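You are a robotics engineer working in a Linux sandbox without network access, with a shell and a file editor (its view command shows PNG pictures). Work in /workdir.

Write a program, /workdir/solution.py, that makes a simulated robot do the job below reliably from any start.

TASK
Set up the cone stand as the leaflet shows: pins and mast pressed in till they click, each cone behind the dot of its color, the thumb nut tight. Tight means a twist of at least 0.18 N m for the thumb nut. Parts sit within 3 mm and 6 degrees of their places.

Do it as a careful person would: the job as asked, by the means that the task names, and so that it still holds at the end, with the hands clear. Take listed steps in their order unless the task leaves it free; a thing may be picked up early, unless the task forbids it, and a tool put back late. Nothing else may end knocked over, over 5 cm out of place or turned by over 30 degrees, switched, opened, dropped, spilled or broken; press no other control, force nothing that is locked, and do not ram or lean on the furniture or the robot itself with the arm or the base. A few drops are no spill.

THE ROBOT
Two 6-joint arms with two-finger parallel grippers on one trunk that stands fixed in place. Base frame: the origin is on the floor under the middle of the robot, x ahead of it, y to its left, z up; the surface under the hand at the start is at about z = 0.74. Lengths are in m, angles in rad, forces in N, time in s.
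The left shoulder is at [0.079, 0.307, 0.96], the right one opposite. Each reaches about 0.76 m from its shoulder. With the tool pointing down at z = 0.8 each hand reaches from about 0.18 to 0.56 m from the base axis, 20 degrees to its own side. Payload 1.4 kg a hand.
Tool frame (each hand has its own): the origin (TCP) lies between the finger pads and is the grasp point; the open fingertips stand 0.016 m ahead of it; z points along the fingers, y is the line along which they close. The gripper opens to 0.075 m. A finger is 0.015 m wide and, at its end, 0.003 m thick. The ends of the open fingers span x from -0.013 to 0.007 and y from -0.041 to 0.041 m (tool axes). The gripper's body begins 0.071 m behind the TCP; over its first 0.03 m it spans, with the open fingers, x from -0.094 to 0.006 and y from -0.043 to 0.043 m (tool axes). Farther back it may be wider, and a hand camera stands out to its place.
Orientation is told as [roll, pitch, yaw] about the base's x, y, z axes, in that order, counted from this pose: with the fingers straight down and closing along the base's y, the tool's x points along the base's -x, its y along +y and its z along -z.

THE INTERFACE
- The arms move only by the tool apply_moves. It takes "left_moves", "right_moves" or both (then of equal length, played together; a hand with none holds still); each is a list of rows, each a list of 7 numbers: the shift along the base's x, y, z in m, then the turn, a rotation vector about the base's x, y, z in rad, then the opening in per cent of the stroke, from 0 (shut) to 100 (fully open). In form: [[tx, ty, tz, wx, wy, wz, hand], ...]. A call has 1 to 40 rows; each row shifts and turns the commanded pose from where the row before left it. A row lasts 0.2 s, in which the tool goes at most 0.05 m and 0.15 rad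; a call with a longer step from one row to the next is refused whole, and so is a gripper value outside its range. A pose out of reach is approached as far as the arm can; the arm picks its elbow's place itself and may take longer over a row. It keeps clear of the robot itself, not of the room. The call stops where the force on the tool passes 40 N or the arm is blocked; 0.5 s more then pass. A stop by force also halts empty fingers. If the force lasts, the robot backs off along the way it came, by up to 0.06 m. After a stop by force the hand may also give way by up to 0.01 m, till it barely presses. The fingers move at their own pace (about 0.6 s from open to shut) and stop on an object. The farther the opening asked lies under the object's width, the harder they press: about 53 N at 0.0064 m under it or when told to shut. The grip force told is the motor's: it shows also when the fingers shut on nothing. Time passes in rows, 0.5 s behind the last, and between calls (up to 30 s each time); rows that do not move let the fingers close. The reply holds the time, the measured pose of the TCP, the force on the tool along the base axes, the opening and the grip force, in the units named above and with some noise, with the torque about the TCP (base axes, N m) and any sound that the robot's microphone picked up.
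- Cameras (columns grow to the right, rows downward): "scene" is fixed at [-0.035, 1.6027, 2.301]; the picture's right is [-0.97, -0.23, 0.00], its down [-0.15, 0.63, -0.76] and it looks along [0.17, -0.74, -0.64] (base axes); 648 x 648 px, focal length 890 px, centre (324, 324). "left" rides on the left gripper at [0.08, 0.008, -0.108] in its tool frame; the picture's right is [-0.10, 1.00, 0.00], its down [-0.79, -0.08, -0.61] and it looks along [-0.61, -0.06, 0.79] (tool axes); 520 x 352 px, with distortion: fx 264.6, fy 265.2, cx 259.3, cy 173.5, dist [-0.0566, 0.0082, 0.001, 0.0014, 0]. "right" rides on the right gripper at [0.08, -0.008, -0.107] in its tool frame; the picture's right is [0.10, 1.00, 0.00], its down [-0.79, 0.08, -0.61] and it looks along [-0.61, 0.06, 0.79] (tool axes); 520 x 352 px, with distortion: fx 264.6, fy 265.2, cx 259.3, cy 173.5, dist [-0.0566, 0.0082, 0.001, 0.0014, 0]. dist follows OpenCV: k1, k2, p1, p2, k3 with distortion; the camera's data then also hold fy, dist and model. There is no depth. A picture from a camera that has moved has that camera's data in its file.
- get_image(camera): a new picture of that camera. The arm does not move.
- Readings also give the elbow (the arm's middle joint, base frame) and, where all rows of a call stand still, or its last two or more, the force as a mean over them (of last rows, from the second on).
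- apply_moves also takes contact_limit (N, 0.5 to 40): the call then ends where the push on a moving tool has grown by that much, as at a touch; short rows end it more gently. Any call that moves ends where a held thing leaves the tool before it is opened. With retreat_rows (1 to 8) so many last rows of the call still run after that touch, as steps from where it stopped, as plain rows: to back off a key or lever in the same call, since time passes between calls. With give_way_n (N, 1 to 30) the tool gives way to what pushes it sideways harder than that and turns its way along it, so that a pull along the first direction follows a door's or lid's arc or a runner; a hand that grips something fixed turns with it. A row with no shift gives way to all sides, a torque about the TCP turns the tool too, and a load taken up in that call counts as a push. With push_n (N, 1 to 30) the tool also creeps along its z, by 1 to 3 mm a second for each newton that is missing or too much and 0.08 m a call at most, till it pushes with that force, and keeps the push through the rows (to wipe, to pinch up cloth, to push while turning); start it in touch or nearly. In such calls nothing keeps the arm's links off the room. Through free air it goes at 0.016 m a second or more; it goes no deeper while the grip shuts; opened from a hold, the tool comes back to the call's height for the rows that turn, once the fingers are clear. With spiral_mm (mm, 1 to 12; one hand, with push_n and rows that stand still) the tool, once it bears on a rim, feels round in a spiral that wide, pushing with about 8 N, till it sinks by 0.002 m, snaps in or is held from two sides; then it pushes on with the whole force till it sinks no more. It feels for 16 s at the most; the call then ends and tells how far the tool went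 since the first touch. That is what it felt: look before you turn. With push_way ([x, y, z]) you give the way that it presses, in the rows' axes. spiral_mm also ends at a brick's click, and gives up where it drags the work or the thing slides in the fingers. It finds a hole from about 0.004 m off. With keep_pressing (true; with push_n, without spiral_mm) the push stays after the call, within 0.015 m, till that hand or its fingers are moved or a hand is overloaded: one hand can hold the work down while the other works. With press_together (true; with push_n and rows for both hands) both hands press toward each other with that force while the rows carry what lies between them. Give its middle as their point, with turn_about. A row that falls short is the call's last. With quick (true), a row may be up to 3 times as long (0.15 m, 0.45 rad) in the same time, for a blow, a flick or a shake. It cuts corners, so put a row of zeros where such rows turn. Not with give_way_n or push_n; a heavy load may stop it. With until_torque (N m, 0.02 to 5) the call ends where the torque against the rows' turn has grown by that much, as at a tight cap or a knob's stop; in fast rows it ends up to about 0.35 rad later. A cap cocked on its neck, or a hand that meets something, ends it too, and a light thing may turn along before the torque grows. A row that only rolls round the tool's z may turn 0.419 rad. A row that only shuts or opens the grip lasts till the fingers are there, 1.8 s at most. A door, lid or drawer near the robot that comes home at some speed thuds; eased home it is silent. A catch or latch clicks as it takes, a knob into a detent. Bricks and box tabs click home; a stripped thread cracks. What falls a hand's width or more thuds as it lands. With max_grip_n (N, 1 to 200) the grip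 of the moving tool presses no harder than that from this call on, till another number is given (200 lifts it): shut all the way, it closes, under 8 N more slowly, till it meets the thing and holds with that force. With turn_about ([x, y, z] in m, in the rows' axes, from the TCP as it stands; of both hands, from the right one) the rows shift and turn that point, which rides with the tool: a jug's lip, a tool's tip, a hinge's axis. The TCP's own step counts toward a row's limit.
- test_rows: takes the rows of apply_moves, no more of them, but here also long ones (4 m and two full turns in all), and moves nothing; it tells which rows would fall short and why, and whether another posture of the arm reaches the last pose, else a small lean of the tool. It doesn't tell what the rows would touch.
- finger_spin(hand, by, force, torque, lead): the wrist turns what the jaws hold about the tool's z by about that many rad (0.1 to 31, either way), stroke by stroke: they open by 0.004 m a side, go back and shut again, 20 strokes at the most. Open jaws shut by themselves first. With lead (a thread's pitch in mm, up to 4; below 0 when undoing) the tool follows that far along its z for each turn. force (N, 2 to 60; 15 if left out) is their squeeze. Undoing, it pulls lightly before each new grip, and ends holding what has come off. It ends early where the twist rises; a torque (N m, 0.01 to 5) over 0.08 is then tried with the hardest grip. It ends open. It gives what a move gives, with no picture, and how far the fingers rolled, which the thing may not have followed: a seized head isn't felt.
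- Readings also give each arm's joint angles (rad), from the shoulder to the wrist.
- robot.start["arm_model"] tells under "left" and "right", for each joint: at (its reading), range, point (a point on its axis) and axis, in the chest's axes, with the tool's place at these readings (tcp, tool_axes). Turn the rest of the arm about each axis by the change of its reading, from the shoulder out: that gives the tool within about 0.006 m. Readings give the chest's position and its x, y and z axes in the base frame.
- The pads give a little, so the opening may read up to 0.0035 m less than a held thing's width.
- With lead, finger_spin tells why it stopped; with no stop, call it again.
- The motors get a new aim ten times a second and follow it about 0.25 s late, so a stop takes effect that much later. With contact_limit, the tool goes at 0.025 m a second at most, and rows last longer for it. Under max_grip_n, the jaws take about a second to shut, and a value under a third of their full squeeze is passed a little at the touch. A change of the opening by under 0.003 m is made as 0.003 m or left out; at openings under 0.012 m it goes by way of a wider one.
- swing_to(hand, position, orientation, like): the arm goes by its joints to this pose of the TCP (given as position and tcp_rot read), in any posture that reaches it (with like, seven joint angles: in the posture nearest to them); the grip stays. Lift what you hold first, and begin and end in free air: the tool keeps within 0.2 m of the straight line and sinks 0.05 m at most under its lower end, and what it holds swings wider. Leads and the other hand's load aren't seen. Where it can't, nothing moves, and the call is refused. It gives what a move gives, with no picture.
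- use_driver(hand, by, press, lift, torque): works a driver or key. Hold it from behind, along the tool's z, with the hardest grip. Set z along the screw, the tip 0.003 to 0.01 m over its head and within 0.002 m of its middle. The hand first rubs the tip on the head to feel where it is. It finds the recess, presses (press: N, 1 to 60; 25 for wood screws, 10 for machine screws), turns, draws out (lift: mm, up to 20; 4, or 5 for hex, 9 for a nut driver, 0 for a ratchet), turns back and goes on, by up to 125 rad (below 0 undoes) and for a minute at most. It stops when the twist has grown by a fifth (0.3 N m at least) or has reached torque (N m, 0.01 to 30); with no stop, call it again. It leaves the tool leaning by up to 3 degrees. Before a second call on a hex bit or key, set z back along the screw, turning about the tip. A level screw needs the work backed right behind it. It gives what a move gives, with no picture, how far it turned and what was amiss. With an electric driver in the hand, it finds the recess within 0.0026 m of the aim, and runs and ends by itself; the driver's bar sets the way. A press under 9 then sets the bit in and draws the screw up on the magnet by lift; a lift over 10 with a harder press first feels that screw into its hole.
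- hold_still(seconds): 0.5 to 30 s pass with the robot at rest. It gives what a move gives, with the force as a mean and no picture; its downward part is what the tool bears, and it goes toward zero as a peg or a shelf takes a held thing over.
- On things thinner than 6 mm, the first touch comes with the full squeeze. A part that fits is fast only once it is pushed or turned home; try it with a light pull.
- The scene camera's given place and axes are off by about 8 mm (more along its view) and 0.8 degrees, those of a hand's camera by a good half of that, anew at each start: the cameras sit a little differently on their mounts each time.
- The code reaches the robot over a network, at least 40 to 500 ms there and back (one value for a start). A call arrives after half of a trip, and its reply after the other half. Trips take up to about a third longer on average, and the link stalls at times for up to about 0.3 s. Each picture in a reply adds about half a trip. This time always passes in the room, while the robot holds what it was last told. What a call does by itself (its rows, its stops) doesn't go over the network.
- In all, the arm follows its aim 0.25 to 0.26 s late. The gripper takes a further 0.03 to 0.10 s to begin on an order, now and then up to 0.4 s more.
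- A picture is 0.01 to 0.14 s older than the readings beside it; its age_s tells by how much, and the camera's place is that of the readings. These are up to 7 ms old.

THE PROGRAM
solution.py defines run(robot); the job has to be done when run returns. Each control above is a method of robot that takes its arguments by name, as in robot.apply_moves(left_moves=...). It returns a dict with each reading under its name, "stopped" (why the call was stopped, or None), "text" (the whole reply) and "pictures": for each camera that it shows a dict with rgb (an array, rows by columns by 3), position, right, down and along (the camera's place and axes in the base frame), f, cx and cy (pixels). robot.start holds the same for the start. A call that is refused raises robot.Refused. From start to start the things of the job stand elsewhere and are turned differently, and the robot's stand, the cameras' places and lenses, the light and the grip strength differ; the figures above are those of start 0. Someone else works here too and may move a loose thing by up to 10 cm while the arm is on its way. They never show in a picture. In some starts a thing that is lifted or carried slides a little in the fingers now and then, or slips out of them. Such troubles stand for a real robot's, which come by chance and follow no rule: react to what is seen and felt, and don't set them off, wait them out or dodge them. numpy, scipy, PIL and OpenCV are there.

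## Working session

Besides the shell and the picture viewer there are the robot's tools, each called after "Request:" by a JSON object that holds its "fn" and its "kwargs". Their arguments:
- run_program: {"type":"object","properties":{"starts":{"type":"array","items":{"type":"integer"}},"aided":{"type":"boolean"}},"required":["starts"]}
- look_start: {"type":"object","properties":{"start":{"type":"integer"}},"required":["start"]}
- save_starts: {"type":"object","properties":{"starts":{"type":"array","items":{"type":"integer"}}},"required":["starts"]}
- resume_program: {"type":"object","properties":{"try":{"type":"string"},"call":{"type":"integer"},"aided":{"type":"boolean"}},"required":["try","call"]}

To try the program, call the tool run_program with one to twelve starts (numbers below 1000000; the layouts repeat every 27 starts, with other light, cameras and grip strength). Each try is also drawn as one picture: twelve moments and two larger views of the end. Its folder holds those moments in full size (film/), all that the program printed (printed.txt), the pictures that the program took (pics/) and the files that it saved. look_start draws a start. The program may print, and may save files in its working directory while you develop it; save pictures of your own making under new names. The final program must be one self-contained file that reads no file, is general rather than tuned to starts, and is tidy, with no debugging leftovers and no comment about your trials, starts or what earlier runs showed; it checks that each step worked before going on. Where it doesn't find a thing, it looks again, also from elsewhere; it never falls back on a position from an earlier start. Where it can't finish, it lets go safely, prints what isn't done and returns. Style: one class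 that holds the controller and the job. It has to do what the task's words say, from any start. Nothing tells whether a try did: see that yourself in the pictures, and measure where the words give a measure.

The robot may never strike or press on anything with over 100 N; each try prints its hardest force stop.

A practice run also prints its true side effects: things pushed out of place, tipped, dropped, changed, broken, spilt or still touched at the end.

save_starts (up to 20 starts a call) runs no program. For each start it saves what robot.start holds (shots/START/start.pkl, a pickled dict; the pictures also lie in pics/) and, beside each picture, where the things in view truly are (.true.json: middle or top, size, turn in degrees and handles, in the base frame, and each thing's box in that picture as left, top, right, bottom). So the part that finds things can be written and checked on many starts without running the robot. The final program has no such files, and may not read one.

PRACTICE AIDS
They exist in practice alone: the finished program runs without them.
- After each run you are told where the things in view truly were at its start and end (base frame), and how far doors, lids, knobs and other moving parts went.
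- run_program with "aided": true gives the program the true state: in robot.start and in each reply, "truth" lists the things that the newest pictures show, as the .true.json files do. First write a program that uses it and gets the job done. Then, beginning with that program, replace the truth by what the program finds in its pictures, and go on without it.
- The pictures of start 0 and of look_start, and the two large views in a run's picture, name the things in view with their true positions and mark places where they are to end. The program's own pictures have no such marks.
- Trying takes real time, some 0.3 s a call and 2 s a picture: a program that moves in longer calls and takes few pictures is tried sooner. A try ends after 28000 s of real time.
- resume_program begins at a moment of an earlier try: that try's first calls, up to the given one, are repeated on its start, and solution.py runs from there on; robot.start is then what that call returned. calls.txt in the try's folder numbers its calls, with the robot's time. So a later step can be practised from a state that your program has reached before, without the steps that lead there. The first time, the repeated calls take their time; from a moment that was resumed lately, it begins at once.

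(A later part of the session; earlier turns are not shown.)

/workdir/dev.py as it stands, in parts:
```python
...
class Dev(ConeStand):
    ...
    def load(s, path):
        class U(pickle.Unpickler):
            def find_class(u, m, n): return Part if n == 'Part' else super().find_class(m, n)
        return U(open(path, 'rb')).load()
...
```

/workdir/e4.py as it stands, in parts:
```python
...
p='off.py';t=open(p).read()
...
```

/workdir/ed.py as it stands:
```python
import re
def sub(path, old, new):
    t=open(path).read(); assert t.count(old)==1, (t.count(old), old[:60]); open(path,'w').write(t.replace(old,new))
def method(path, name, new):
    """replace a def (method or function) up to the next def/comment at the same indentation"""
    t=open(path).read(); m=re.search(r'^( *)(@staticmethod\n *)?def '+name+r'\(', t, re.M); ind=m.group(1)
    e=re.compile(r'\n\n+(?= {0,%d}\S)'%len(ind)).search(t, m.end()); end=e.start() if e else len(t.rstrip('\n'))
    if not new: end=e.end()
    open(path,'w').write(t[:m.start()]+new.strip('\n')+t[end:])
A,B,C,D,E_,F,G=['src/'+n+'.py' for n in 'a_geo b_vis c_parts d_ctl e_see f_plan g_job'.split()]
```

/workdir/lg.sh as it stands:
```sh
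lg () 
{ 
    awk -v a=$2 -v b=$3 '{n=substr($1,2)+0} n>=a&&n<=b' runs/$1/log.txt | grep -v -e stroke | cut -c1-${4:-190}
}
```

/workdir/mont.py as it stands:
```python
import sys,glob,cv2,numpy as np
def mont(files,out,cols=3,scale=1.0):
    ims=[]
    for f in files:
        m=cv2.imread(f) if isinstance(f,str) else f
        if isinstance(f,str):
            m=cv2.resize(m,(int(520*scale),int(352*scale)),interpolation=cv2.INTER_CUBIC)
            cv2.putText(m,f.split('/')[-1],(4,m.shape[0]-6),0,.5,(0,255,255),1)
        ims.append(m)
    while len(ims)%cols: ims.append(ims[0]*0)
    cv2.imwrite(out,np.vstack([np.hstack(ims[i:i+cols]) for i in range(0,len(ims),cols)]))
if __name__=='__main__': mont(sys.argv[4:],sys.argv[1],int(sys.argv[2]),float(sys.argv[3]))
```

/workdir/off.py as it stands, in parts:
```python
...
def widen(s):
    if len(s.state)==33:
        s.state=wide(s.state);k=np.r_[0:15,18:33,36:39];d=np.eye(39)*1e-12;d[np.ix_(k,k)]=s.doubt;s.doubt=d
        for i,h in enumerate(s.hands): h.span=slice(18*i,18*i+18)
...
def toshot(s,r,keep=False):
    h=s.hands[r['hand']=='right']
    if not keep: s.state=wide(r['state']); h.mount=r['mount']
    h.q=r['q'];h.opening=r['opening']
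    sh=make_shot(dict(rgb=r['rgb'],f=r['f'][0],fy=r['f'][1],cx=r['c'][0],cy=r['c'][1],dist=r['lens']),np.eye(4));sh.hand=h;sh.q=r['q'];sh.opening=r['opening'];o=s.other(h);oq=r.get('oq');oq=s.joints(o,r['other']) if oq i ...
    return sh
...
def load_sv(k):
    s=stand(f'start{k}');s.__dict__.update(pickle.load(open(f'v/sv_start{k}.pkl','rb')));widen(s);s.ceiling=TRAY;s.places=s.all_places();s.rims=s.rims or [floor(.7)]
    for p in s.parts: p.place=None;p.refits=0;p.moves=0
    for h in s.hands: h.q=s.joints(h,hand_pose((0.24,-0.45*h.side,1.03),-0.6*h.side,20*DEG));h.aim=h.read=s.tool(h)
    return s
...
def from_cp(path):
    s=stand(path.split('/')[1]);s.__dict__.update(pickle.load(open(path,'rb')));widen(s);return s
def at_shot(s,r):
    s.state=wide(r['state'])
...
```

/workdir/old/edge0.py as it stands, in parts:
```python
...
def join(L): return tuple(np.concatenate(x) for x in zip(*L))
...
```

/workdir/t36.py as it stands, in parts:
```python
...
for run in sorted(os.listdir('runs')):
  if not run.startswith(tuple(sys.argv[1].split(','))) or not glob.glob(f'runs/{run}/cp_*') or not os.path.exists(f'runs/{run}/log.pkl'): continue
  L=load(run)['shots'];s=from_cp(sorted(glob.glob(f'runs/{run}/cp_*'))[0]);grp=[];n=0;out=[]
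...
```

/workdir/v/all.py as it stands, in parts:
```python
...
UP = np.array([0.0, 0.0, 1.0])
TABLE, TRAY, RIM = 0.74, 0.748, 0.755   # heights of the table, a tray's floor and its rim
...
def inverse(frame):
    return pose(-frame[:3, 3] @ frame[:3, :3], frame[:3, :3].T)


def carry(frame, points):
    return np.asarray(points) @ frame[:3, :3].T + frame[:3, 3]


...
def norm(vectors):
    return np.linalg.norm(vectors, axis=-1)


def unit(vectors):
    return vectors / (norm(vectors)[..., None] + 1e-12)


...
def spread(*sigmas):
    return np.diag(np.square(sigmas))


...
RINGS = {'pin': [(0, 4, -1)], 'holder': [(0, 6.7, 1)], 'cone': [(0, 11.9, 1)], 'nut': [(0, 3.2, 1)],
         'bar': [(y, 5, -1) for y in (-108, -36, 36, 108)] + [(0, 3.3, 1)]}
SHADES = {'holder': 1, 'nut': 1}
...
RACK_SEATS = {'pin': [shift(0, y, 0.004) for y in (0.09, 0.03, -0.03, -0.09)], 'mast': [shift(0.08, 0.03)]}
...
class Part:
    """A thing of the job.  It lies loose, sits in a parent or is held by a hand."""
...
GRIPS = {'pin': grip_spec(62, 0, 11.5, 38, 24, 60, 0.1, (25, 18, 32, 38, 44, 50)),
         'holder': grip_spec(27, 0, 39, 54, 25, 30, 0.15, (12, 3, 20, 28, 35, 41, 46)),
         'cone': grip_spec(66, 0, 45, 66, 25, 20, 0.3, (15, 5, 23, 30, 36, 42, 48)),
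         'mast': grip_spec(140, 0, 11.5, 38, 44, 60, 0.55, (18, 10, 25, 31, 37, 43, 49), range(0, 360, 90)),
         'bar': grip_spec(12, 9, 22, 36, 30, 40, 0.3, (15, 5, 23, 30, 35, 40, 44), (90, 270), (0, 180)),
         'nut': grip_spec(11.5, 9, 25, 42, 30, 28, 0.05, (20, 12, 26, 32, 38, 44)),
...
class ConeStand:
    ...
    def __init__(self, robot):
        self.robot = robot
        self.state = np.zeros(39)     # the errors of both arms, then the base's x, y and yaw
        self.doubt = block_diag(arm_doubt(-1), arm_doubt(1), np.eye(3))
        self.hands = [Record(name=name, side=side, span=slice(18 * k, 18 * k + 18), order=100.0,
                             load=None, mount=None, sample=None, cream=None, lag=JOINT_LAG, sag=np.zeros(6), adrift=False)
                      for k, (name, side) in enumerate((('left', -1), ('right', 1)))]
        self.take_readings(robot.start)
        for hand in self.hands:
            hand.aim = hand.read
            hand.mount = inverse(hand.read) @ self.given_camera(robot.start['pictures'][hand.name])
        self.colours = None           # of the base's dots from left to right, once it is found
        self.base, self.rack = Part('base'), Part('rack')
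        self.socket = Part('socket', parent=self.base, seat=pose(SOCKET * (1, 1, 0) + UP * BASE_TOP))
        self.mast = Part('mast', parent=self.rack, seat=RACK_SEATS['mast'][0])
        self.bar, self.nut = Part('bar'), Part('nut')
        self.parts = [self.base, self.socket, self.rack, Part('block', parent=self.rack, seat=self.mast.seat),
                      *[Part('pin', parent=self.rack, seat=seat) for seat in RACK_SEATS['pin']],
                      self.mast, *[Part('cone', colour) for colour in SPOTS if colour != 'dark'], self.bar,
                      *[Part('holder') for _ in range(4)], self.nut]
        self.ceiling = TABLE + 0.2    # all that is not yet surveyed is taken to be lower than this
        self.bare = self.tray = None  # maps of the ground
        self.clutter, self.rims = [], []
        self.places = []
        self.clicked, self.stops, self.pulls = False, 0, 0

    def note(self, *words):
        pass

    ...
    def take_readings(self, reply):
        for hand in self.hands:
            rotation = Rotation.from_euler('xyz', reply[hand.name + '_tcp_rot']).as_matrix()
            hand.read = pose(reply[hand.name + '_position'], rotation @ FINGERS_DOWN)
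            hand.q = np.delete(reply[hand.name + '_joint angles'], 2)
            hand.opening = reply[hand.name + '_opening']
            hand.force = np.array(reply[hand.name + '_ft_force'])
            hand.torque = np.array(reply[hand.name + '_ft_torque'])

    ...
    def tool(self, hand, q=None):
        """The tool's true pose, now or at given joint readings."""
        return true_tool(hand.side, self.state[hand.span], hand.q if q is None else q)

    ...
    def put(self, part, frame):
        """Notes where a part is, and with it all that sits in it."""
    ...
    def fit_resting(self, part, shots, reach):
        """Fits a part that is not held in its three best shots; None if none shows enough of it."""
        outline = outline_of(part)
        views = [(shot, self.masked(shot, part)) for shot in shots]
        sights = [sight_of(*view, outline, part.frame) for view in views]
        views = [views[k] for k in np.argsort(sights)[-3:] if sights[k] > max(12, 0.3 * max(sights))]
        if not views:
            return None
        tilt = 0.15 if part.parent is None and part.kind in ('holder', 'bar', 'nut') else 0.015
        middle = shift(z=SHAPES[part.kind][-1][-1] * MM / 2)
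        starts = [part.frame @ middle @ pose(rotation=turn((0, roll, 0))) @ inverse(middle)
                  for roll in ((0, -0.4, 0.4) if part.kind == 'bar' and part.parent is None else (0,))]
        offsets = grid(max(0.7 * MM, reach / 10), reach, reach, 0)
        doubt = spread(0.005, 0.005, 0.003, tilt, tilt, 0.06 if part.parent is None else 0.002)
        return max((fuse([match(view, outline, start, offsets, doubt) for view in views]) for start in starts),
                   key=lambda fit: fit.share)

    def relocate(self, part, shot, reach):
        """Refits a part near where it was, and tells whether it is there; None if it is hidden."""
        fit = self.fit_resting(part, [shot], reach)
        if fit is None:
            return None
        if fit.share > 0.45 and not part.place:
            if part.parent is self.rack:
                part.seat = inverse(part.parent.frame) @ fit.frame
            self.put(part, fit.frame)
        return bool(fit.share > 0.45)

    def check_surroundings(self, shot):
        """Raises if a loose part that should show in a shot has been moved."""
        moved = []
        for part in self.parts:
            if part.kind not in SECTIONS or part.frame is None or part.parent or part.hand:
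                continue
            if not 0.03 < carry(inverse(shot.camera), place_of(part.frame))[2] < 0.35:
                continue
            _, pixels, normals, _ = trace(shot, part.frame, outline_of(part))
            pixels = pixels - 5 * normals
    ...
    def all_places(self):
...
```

View /workdir/v/a.png

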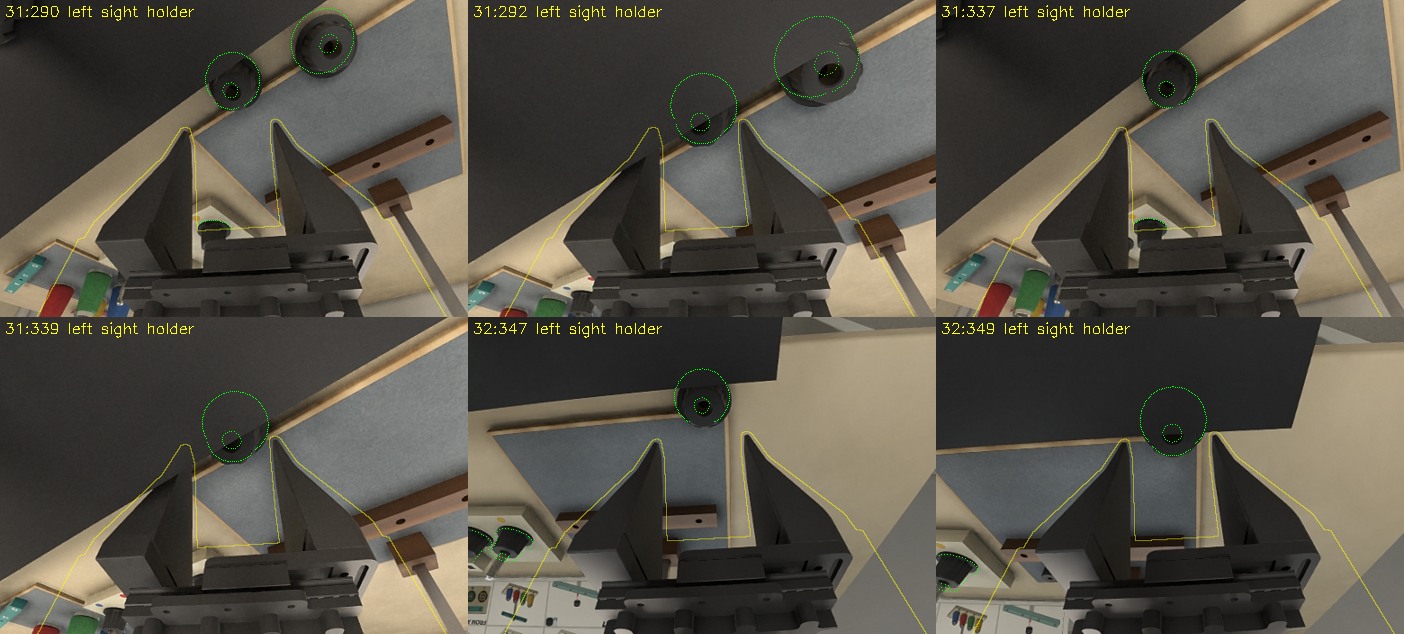

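```bash
cd /workdir && . lg.sh; lg 030_start53 517 640 150 | grep -v -e wide -e "measure mast" | head -70; lg 030_start30 193 262 150 | grep -v -e wide
```

```text
[517 t985] confirm cone [0.91, 0.9] [ 0.8 -2.   0.2 -0.9  0.  -2.2]
[517 t985]   placed True ERR [-1.4  0.1  0.5] tilt 0.0/0
[517 t985] checkpoint 13_mast call 517 cpu 186
[517 t985] GRASP mast  left az 0 lean 31 follow 1 roll 0 past 0 ease 0.79 [466.3 327.3 746.4] yaw 3.7 tilt 0.2
[521 t998]   fit sight mast 0.76 d [-0.9  7.5  0.7] z 747.1 tilt 0.9
[523 t1000]   fit sight mast 0.81 d [-0.9 -1.8  0.3] z 747.4 tilt 0.8
[525 t1002]   fit sight mast 0.92 d [-4.4 -0.9 -1.1] z 746.3 tilt 1.3
[528 t1007]   shut 11.2
[529 t1008]     draw 0 [ 0.6 -0.   7.4] [0.1 0.  0. ]
[530 t1009]     draw 0 [ 0.2  1.8 16.7] [-0.1 -0.1  0.1]
[531 t1010]     draw 0 [-0.2 -0.2 25.3] [ 0.  -0.   0.1]
[533 t1012] DELIVER mast base [458.9 -27.5 761. ] yaw 4.1 tilt 0.0
[535 t1018]   shown [np.int64(107), np.int64(86)] 110
[535 t1018]   lookouts [array([  71.8, -281. ,  135.2]), array([-343.4,  -26.1,  160.6])]
[538 t1024]     at [-1.5 -4.9 60.2] ERR [-2.5 -0.6 -2.8] tilt 1.0/2
[546 t1046]     at [ 1.7 -1.1 28.2] ERR [-1.6 -0.   0.2] tilt 1.4/2
[554 t1067]     at [ 1.8  3.  22.5] ERR [ 0.4 -0.6 -1.5] tilt 0.4/0
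[562 t1089]     at [-3.7  0.5 23.9] ERR [-1.2 -1.1 -1.1] tilt 0.4/0
[570 t1111]     at [ 0.1  1.4 28. ] ERR [-2.3 -0.2  1. ] tilt 0.2/0
[571 t1116]   press 0 w0.0 aim 20.0 at [ 1.6 -1.4 23.7] rot [-0.5 -0.5  0.1] F [-0.7  1.6  2.2]
[572 t1118]   press 2 w0.8 aim 15.7 at [ 1.5 -0.8 22.8] rot [-0.4 -0.4 -0.2] F [-0.3 -0.4  5.5]
[574 t1118]     at [ 3.1 -0.5 24.3] ERR [-1.6  0.3  0.3] tilt 0.5/1
[581 t1137]     at [-2.2  0.1 23.3] ERR [-1.7 -0.1  1.3] tilt 0.4/0
[589 t1159]     at [-0.2  0.6 23.9] ERR [-2.2 -0.4 -2.1] tilt 0.1/0
[590 t1164]   press 0 w0.0 aim 15.9 at [-1.4 -0.8 21.9] rot [-0.3 -0.2 -0.2] F [ 1.  -1.7  1.7]
[591 t1166]   press 2 w0.8 aim 13.9 at [-0.1  0.6 21. ] rot [-0.4 -0.4  0.1] F [ 4.9 -6.5  8.8]
[593 t1166]     at [-1.   0.8 24.6] ERR [-2.2  0.3  0.6] tilt 0.3/1
[599 t1184]     at [ 1.4  0.4 27.9] ERR [-1.7 -0.5  0.9] tilt 0.6/1
[607 t1207]     at [-0.8  0.6 27.2] ERR [-1.8 -0.3  1.2] tilt 0.2/0
[608 t1212]   press 0 w0.0 aim 19.2 at [ 2.2 -2.9 22.7] rot [-0.4 -0.6 -0.2] F [-1.1  0.6  2.3]
[610 t1212]     at [ 4.5 -2.6 24.8] ERR [-1.8 -0.6  0.7] tilt 0.9/1
[618 t1233]     at [ 0.3 -0.4 23.4] ERR [-1.7 -0.8 -0.6] tilt 0.2/0
[619 t1239]   press 0 w0.0 aim 15.4 at [ 1.7 -0.7 24.4] rot [-0.3 -0.2 -0.3] F [  7.6 -10.8   5.5]
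[620 t1241]   press 2 w0.8 aim 16.4 at [ 0.5 -0.9 22.1] rot [-0.2 -0.1 -0.2] F [-0.8  0.8  4.5]
[622 t1241]     at [ 0.1  1.  23.9] ERR [-2.3 -0.  -0.1] tilt 0.1/1
[630 t1262]     at [-0.9 -0.2 23.6] ERR [-1.8 -0.  -0.4] tilt 0.2/0
[631 t1267]   press 0 w0.0 aim 15.6 at [-0.6 -1.5 23.7] rot [-0.5 -0.3  0. ] F [  9.1 -10.2   4.9]
[632 t1269]   press 2 w0.8 aim 15.7 at [-1.4 -0.3 21.3] rot [-0.2 -0.4 -0.5] F [ 0.1 -1.3  4.8]
[634 t1269]     at [-0.3 -0.6 24.1] ERR [-2.1 -0.1  0.1] tilt 0.5/1
[640 t1286]     at [-0.7  1.2 23.3] ERR [-1.7 -1.  -0.7] tilt 0.2/0
[193 t330] confirm pin [0.96, 0.65] [-0.6  0.3  1.   0.2  0.4 -0.1]
[193 t330]   placed True ERR [-1. -0.  0.] tilt 0.0/1
[193 t330] checkpoint 04_pin call 193 cpu 71
[193 t330] GRASP pin  right az 60 lean 32 follow 1 roll 0 past 0 ease 0.91 [380.6 152.9 748.4] yaw -8.7 tilt 0.2
[197 t342]   fit sight pin 0.86 d [ 5.9  8.6 -1.6] z 746.9 tilt 0.3
[199 t344]   fit sight pin 0.64 d [11.3 11.9  0.1] z 746.9 tilt 0.5
[201 t346]   fit sight pin 0.56 d [-2.3 -3.3 -0.6] z 746.4 tilt 0.3
[204 t349] TROUBLE RuntimeError('the fingers did not close on the pin') ['fit_next:2241', 'take:1881', 'hold:1873', 'grasp:2390', 'grasp:1868']
[204 t349] recover
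[212 t365] GRASP pin  right az 60 lean 32 follow 1 roll 0 past 0 ease 0.91 [395.6 170.1 746.4] yaw -8.7 tilt 0.3
[216 t376]   fit sight pin 0.79 d [-2.3 -4.3 -0.6] z 745.7 tilt 0.8
[218 t378]   fit sight pin 0.68 d [5.2 6.8 1.3] z 747.0 tilt 0.9
[220 t379]   fit sight pin 0.60 d [-1.3 -0.7 -0.4] z 746.6 tilt 0.5
[222 t382] TROUBLE RuntimeError('the fingers did not close on the pin') ['fit_next:2241', 'take:1881', 'hold:1873', 'grasp:2390', 'grasp:1868']
[222 t382] recover
[230 t398] GRASP pin  right az 60 lean 32 follow 1 roll 0 past 0 ease 0.87 [397.2 171.9 746.6] yaw -8.7 tilt 0.5
[234 t409]   fit sight pin 0.80 d [-2.6 -2.9 -1.1] z 745.5 tilt 0.8
[236 t411]   fit sight pin 0.74 d [3.5 2.8 0.2] z 745.7 tilt 0.7
[238 t412]   fit sight pin 0.59 d [-1.1 -0.8  0.2] z 745.9 tilt 1.0
[241 t416]   shut 8.3
[242 t417]     draw 0 [-0.2 -0.3  4. ] [-0.2  0.1 -0. ]
[243 t418]     draw 0 [-0.3 -0.5  8.5] [-0.2  0.1 -0. ]
[245 t419] measure pin [0.58] marks 0/0 grip [-2.1 -1.3  0.2 -0.7  0.   0. ]
[245 t419] DELIVER pin base [ 389.5 -188.2  749. ] yaw -0.0 tilt 0.0
[247 t427]   shown [np.int64(32)] 33
[247 t427]   lookouts [array([ 79.8, 278.8, 135.2])]
[250 t435] measure pin [0.45, 0.85] marks 533/654 grip [-4.9 -9.2  4.1 -5.7  3.3  0.3]
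[250 t435]     at [-8.4 -3.2 53.8] ERR [12.8  4.1 -5.4] tilt 6.2/1
[255 t444] measure pin [0.36, 0.89] marks 571/672 grip [ 0.2 -0.3  0.1  0.   0.  -0. ]
[255 t444]     at [ 0.5 -0.2 15. ] ERR [12.3  3.8 -4. ] tilt 0.3/7
[256 t447]   press 0 w0.0 aim 7.0 at [0.8 0.5 7.8] rot [ 0.4 -0.2  0.3] F [-0.6  0.5  4.5]
[257 t448]   press 0 w0.0 aim 1.0 at [7.9 2.9 6. ] rot [ 1.6 -1.   0.1] F [ 0.1 -0.5  2.6]
[259 t448] measure pin [0.29, 0.87] marks 571/652 grip [ 0.8  0.6 -0.  -0.4  0.2  0. ]
[259 t448]     at [9.2 2.7 6.1] ERR [14.1  4.5 -3.9] tilt 1.5/9
```

```bash
cd /workdir && MASK=1 python3 vw.py "030_start30:[197,199,201,216,218,220,238,245]" 2 100 50 4
```

```text
(no output)
```

View /workdir/v/a.png

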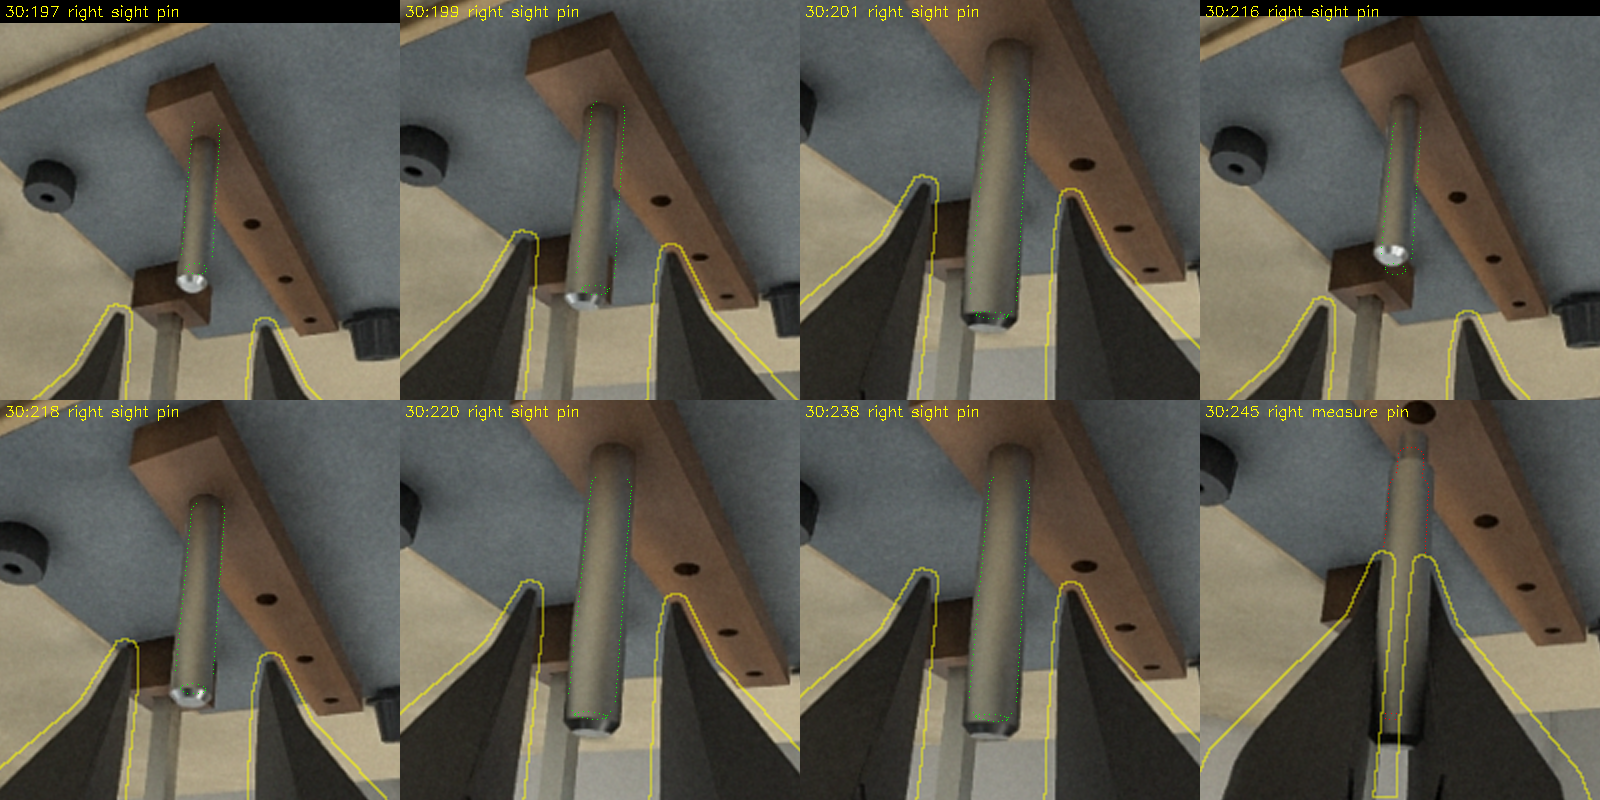

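```bash
cd /workdir && cat > t38.py <<'EOF'
from off import *
# replay sights of rack parts; compare the grip with the one measured later by the witness
E=[]
for run in sorted(os.listdir('runs')):
  if not run.startswith(tuple(sys.argv[1].split(','))) or not glob.glob(f'runs/{run}/cp_*'): continue
  A=load(run);L=A['shots'];s=from_cp(sorted(glob.glob(f'runs/{run}/cp_*'))[0]);out=[]
  for i,r in enumerate(L[:-8]):
    if r['tag'] not in('sight pin','sight mast') or [x['tag'] for x in L[i:i+4]]!=[r['tag']]*3+['measure '+r['tag'][6:]]: continue
    k=[k for k,p in enumerate(L[i+3]['parts']) if p['hand']][0]
    if r['parts'][k]['parent']!=2: continue
    late=[x for x in L[i+3:i+12] if x['parts'][k]['hand']][-1]['parts'][k]['hold']
    sh=at_shot(s,r);part=s.parts[k];sh_=[]
    if os.environ.get('RESET'):
        part.seat=min(RACK_SEATS[part.kind],key=lambda x:norm(x[:3,3]-part.seat[:3,3]));s.put(s.rack,s.rack.frame)
    notes=[];s.note=lambda *a:notes.append(a)
    for x,reach in zip(L[i:i+3],(.012,.012,.005)):
        sh=toshot(s,x);sh.hand.cream=x['cream'];sh_.append(s.relocate(part,sh,reach))
    h=sh.hand;c=[c for c in A['calls'] if c[0]>x['n'] and c[2].get(h.name+'_opening',1)<.03][0][2];q=np.delete(c[h.name+'_joint angles'],2)
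    g=inverse(s.tool(h,q))@part.frame;H=UP*GRIPS[part.kind].height
    e=(s.tool(h,q)[:3,:3]@(carry(g,H)-carry(late,H)))*1000;f=unit(s.tool(h,q)[:3,2]*(1,1,0));e=np.array([e@f,e@np.cross(UP,f),e[2]]);E.append(e)
    out.append(f"{part.kind[0]}{r['n']}{e.round()}"+('' if all(sh_) else str(sh_))+''.join(f' {n[0]:.2f}' for n in notes))
  print(run,*out,flush=True)
print(np.mean(E,0),np.std(E,0),np.abs(E).max(0))
EOF
python3 t38.py 030 > v/o1.txt &
sleep 3; cat > e11.py <<'EOF'
from ed import *
sub(C,"""         'bar': [(y, 5, -1) for y in (-108, -36, 36, 108)] + [(0, 3.3, 1)]}""","""         'bar': [(y, 5, -1) for y in (-108, -36, 36, 108)] + [(0, 3.3, 1)],
         'rack': [(y, 4.4, 1) for y in (-90, -30, 30, 90)]}""")
sub(E_,"doubt = spread(0.005, 0.005, 0.003, tilt, tilt, 0.06 if part.parent is None else 0.002)","doubt = spread(*np.minimum((0.005, 0.005, 0.003), 0.7 * reach), tilt, tilt, 0.06 if part.parent is None else 0.002)")
method(E_,'relocate','''
    def relocate(self, part, shot, reach):
        """Refits a part near where it was, and tells whether it is there; None if it is hidden.

        A slim part shows its distance badly, so what it stands in is fitted first.
        """
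        if part.parent is self.rack and part.kind in RACK_SEATS:
            stand = self.block if part is self.mast else self.rack
            fit = self.fit_resting(stand, [shot], reach)
            self.note(fit.share if fit else 0)
            if fit is not None and fit.share > 0.5:
                self.put(self.rack, fit.frame @ inverse(stand.frame) @ self.rack.frame)
                reach = 0.0015
        fit = self.fit_resting(part, [shot], reach)
        if fit is None:
            return None
        if fit.share > 0.45 and not part.place:
            self.put(part, fit.frame)
        return bool(fit.share > 0.45)
''')
sub(D,"self.bar, self.nut = Part('bar'), Part('nut')","self.block, self.bar, self.nut = Part('block', parent=self.rack, seat=self.mast.seat), Part('bar'), Part('nut')")
sub(D,"self.rack, Part('block', parent=self.rack, seat=self.mast.seat),\n","self.rack, self.block,\n")
sub('off.py',"widen(s);return s\ndef at_shot","widen(s);s.block=s.parts[3];return s\ndef at_shot")
sub('off.py',"widen(s);s.ceiling=TRAY;s.places=s.all_places();s.rims=s.rims","widen(s);s.block=s.parts[3];s.ceiling=TRAY;s.places=s.all_places();s.rims=s.rims")
EOF
python3 e11.py; RESET=1 python3 t38.py 030 > v/o2.txt; wait; cat v/o1.txt v/o2.txt
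```

```text
030_start27 p106[-0. -1.  0.] p147[-0.  1.  0.] p186[ 0. -1. -1.] p292[ 4. -1. -1.] m581[-3.  1.  0.]
030_start28 p94[0. 1. 0.] p153[-1. -0.  0.] p196[-1. -2.  0.] p234[13.  1. -3.] m534[0. 0. 1.]
030_start30 p68[-1.  1. -0.] p116[ 5. -0. -3.] p159[ 2. -1. -1.] p234[ 3.  0. -5.] m558[ 7.  1. -0.]
030_start31 p70[-0. -0. -0.] p118[2. 1. 0.] p155[ 0.  0. -1.] p190[ 2. -1. -2.]
030_start32 p68[-1.  1.  2.] p104[ 1. -0. -1.] p149[ 0. -1. -3.] p198[ 2.  0. -1.]
030_start33 p70[ 1.  0. -1.] p103[ 0. -0. -1.] p139[ 2. -0. -1.] p173[ 1.  0. -1.] m469[-4. -1. -1.]
030_start35 p85[ 1. -0. -1.] p134[ 1. -0. -1.] p175[ 1. -0. -2.] p219[ 0.  1. -1.] m518[ 2. -1.  1.]
030_start40 p116[-0. -0. -0.] p149[-0.  0. -2.] p189[-0. -1. -0.] p225[-2.  0.  1.] m574[-1.  0.  0.]
030_start42 p99[ 0. -1. -0.] p156[-3. -1.  0.] p191[ 1. -1.  2.] p224[-1. -1.  0.] m388[-2.  0. 14.]
030_start46 p198[-0. -1.  0.] p247[ 1.  1. -0.] p304[ 0. -1. -1.] p347[-1.  1. -0.] m681[4. 2. 0.]
030_start48 p127[-1. -0. -2.] p166[ 1. -0. -0.] p206[0. 0. 1.] p245[ 1. -1. -1.] m542[-0. -0. -2.]
030_start53 p68[-0.  0. -2.] p125[ 2.  1. -1.] p159[ 2. -0. -1.] p195[-2. -0. -3.] m521[ 0. -1. -2.]
[ 0.7 -0.1 -0.5] [2.5 0.8 2.3] [13.2  2.  14.4]
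030_start27 p106[ 2. -1. -1.] 1.00 1.00 0.99 p147[ 2.  0. -1.] 0.99 1.00 1.00 p186[ 1. -1. -1.] 0.95 0.91 0.98 p292[ 2. -1. -1.] 0.99 0.99 0.99 m581[-1.  1.  0.] 0.00 0.00 0.82
030_start28 p94[ 1.  1. -0.] 0.99 1.00 0.99 p153[ 1. -0. -1.] 0.98 0.99 1.00 p196[ 1. -2. -0.] 0.96 0.92 0.99 p234[-0. -1. -0.] 0.99 0.99 0.99 m534[-2.  0.  1.] 0.00 0.00 0.79
030_start30 p68[-2.  2.  0.] 1.00 1.00 0.97 p116[ 1.  0. -1.] 0.99 1.00 0.99 p159[ 2. -1. -1.] 0.98 1.00 1.00 p234[-16.  -1.   2.] 0.99 0.98 0.97 m558[12.  1. -3.] 0.00 0.00 0.00
030_start31 p70[-0. -0. -0.] 1.00 0.98 1.00 p118[1. 1. 0.] 1.00 1.00 0.99 p155[ 1.  0. -1.] 1.00 1.00 1.00 p190[ 2. -1. -2.] 1.00 0.98 0.98
030_start32 p68[-2.  1.  2.] 1.00 0.99 0.98 p104[ 2. -0. -1.] 1.00 1.00 0.99 p149[ 1. -1. -3.] 0.99 1.00 1.00 p198[ 2.  0. -1.] 0.99 1.00 0.99
030_start33 p70[ 2.  0. -1.] 1.00 1.00 0.99 p103[ 1. -0. -1.] 1.00 0.97 1.00 p139[ 3. -1. -2.] 1.00 1.00 0.98 p173[ 2.  0. -2.] 0.99 1.00 0.99 m469[ 3. -1. -2.] 0.89 0.91 0.88
030_start35 p85[ 2. -0. -1.] 1.00 1.00 1.00 p134[-0. -0. -0.] 1.00 1.00 0.95 p175[ 2. -0. -2.] 0.98 1.00 0.99 p219[ 1.  1. -1.] 1.00 0.99 1.00 m518[ 3. -1. -1.] 0.93 0.93 0.91
030_start40 p116[ 1. -0. -0.] 0.98 0.98 1.00 p149[ 2. -0. -3.] 1.00 1.00 0.99 p189[-0. -1. -0.] 1.00 1.00 0.99 p225[-0.  0.  0.] 1.00 0.91 0.99 m574[2. 0. 0.] 0.00 0.00 0.00
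030_start42 p99[-0. -1. -0.] 1.00 1.00 1.00 p156[-1. -1. -0.] 0.97 1.00 1.00 p191[ 2. -1.  1.] 0.99 1.00 0.99 p224[ 2. -1. -1.] 1.00 0.98 0.97 m388[-2.  0. 14.] 0.00 0.00 0.00
030_start46 p198[-0. -1.  0.] 0.96 0.99 0.99 p247[ 2.  1. -1.] 1.00 1.00 1.00 p304[ 1. -1. -2.] 1.00 1.00 0.99 p347[-3.  1.  0.] 0.97 1.00 0.94 m681[0. 2. 1.] 0.00 0.84 0.78
030_start48 p127[-0. -0. -2.] 1.00 1.00 1.00 p166[ 2. -0. -1.] 1.00 0.94 0.99 p206[ 1. -0.  1.] 1.00 0.93 0.99 p245[ 2. -1. -2.] 1.00 1.00 1.00 m542[ 2. -1. -2.] 0.76 0.80 0.84
030_start53 p68[-1.  0. -2.] 1.00 0.99 0.97 p125[ 1.  1. -1.] 1.00 1.00 1.00 p159[ 2. -0. -1.] 0.97 1.00 1.00 p195[-1. -1. -3.] 0.97 1.00 1.00 m521[ 6. -1. -3.] 0.91 0.84 0.88
[ 0.8 -0.2 -0.6] [3.1 0.8 2.3] [16.4  2.1 14.3]
```

```bash
cd /workdir && . lg.sh; grep -v -e wide runs/030_start53/log.txt | awk '{n=substr($1,2)+0} n>=538&&n<=572' | cut -c1-200;  MASK=1 python3 vw.py "030_start53:range(602,608)" 1 0 0 3
```

```text
[538 t1024] measure mast [0.92, 0.63] marks 128/134 grip [-1.6 -1.6 -1.2 -0.1  0.8  0. ]
[538 t1024]     at [-1.5 -4.9 60.2] ERR [-2.5 -0.6 -2.8] tilt 1.0/2
[539 t1030]     stroke [-1.1  3.9 -4.   0.8  0.2  0.2] sag [ 0.4 -0.8 -7.  -0.4 -0.1  2.4] lag [ 5.  13.7 10.6  9.9 10.4  6.5]
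[540 t1032]     stroke [ 0.3  0.8 -0.7  0.3 -0.   0. ] sag [ 0.  -3.2 -4.1 -2.4 -1.9  2.6] lag [ 5.1 14.2 11.2 10.3 10.7  6.5]
[541 t1034]     stroke [-1.8 -0.1 -0.6 -0.1  0.4  0. ] sag [ 0.6 -4.1 -2.7 -5.   1.3  1.8] lag [ 5.  14.4 11.4 10.8 10.1  6.6]
[542 t1036]     stroke [ 0.4 -0.1 -0.8 -0.1 -0.2  0.1] sag [ 0.3 -2.6 -7.3 -0.6 -0.   1. ] lag [ 5.1 14.1 10.5  9.9 10.4  6.8]
[546 t1046] measure mast [0.97, 0.88, 0.74] marks 157/180 grip [ 1.2 -2.6  2.6 -0.1 -1.3  0. ]
[546 t1046]     at [ 1.7 -1.1 28.2] ERR [-1.6 -0.   0.2] tilt 1.4/2
[547 t1051]     stroke [ 0.1 -1.4  4.1 -0.3 -0.3 -0.1] sag [-0.9  1.  -6.  -1.9 -0.7  0.5] lag [ 5.3 13.3 10.8 10.2 10.5  6.9]
[548 t1053]     stroke [ 1.  -1.2  3.7 -0.6 -0.1  0.2] sag [ 0.9  4.6 -5.3 -2.3  2.1 -0.9] lag [ 4.9 12.6 10.9 10.3  9.9  7.2]
[549 t1055]     stroke [ 0.9  1.8 -2.   0.3 -0.   0.1] sag [ 1.7  3.7 -7.5 -0.1  0.4 -0.4] lag [ 4.8 12.8 10.5  9.8 10.3  7.1]
[550 t1057]     stroke [-0.9  1.7 -2.2  0.4 -0.   0.3] sag [ 0.6  2.8 -9.8 -0.4 -3.2 -3.4] lag [ 5.  13.  10.   9.9 11.   7.7]
[554 t1067] measure mast [0.81, 0.95, 0.62] marks 175/194 grip [ 3.4  1.3 -1.9  0.1 -0.2  0. ]
[554 t1067]     at [ 1.8  3.  22.5] ERR [ 0.4 -0.6 -1.5] tilt 0.4/0
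[555 t1073]     stroke [ 1.2 -1.1  0.1 -0.1 -0.  -0.3] sag [ 1.3  1.6 -7.9  1.3 -1.3 -0. ] lag [ 4.9 13.2 10.4  9.5 10.6  7. ]
[556 t1075]     stroke [-0.8 -0.   1.5  0.1  0.2 -0.1] sag [ 1.1  0.5 -2.4 -4.  -0.4  0.8] lag [ 4.9 13.5 11.5 10.6 10.4  6.8]
[557 t1077]     stroke [-0.9  0.7 -2.6  0.2  0.2 -0. ] sag [ 0.9 -0.6 -5.  -2.4 -0.4  0.6] lag [ 4.9 13.7 11.  10.3 10.4  6.9]
[558 t1079]     stroke [-0.7  0.7 -2.9  0.2  0.1 -0.1] sag [  0.7  -0.8 -10.    1.8  -0.5   1.4] lag [ 5.  13.7 10.   9.4 10.5  6.7]
[562 t1089] measure mast [0.91, 0.85, 0.79] marks 169/199 grip [-2.7 -0.6 -0.6  0.1  0.3  0.6]
[562 t1089]     at [-3.7  0.5 23.9] ERR [-1.2 -1.1 -1.1] tilt 0.4/0
[563 t1096]     stroke [-2.8 -0.  -0.8  0.1  0.4  0. ] sag [-0.1 -1.5 -9.3 -1.4  1.1 -0.3] lag [ 5.1 13.8 10.1 10.1 10.1  7.1]
[564 t1098]     stroke [ 0.1 -2.1  3.3 -0.3 -0.1 -0. ] sag [-0.9 -1.1 -3.6 -5.1  1.7 -1.1] lag [ 5.3 13.8 11.3 10.8 10.   7.2]
[565 t1100]     stroke [ 2.1  1.   0.5  0.  -0.3 -0.1] sag [ 0.3  0.2 -5.4 -1.9  0.8  2.1] lag [ 5.1 13.5 10.9 10.2 10.2  6.6]
[566 t1102]     stroke [ 0.3  1.1 -1.2 -0.1 -0.   0. ] sag [  1.5   3.  -12.7   3.9   1.4   2.8] lag [ 4.8 12.9  9.4  9.  10.1  6.4]
[570 t1111] measure mast [0.86, 0.93, 0.57] marks 158/184 grip [ 0.1 -0.   2.6 -0.1 -0.1 -0.1]
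[570 t1111]     at [ 0.1  1.4 28. ] ERR [-2.3 -0.2  1. ] tilt 0.2/0
[571 t1116]   press 0 w0.0 aim 20.0 at [ 1.6 -1.4 23.7] rot [-0.5 -0.5  0.1] F [-0.7  1.6  2.2]
[572 t1118]   press 2 w0.8 aim 15.7 at [ 1.5 -0.8 22.8] rot [-0.4 -0.4 -0.2] F [-0.3 -0.4  5.5]
```

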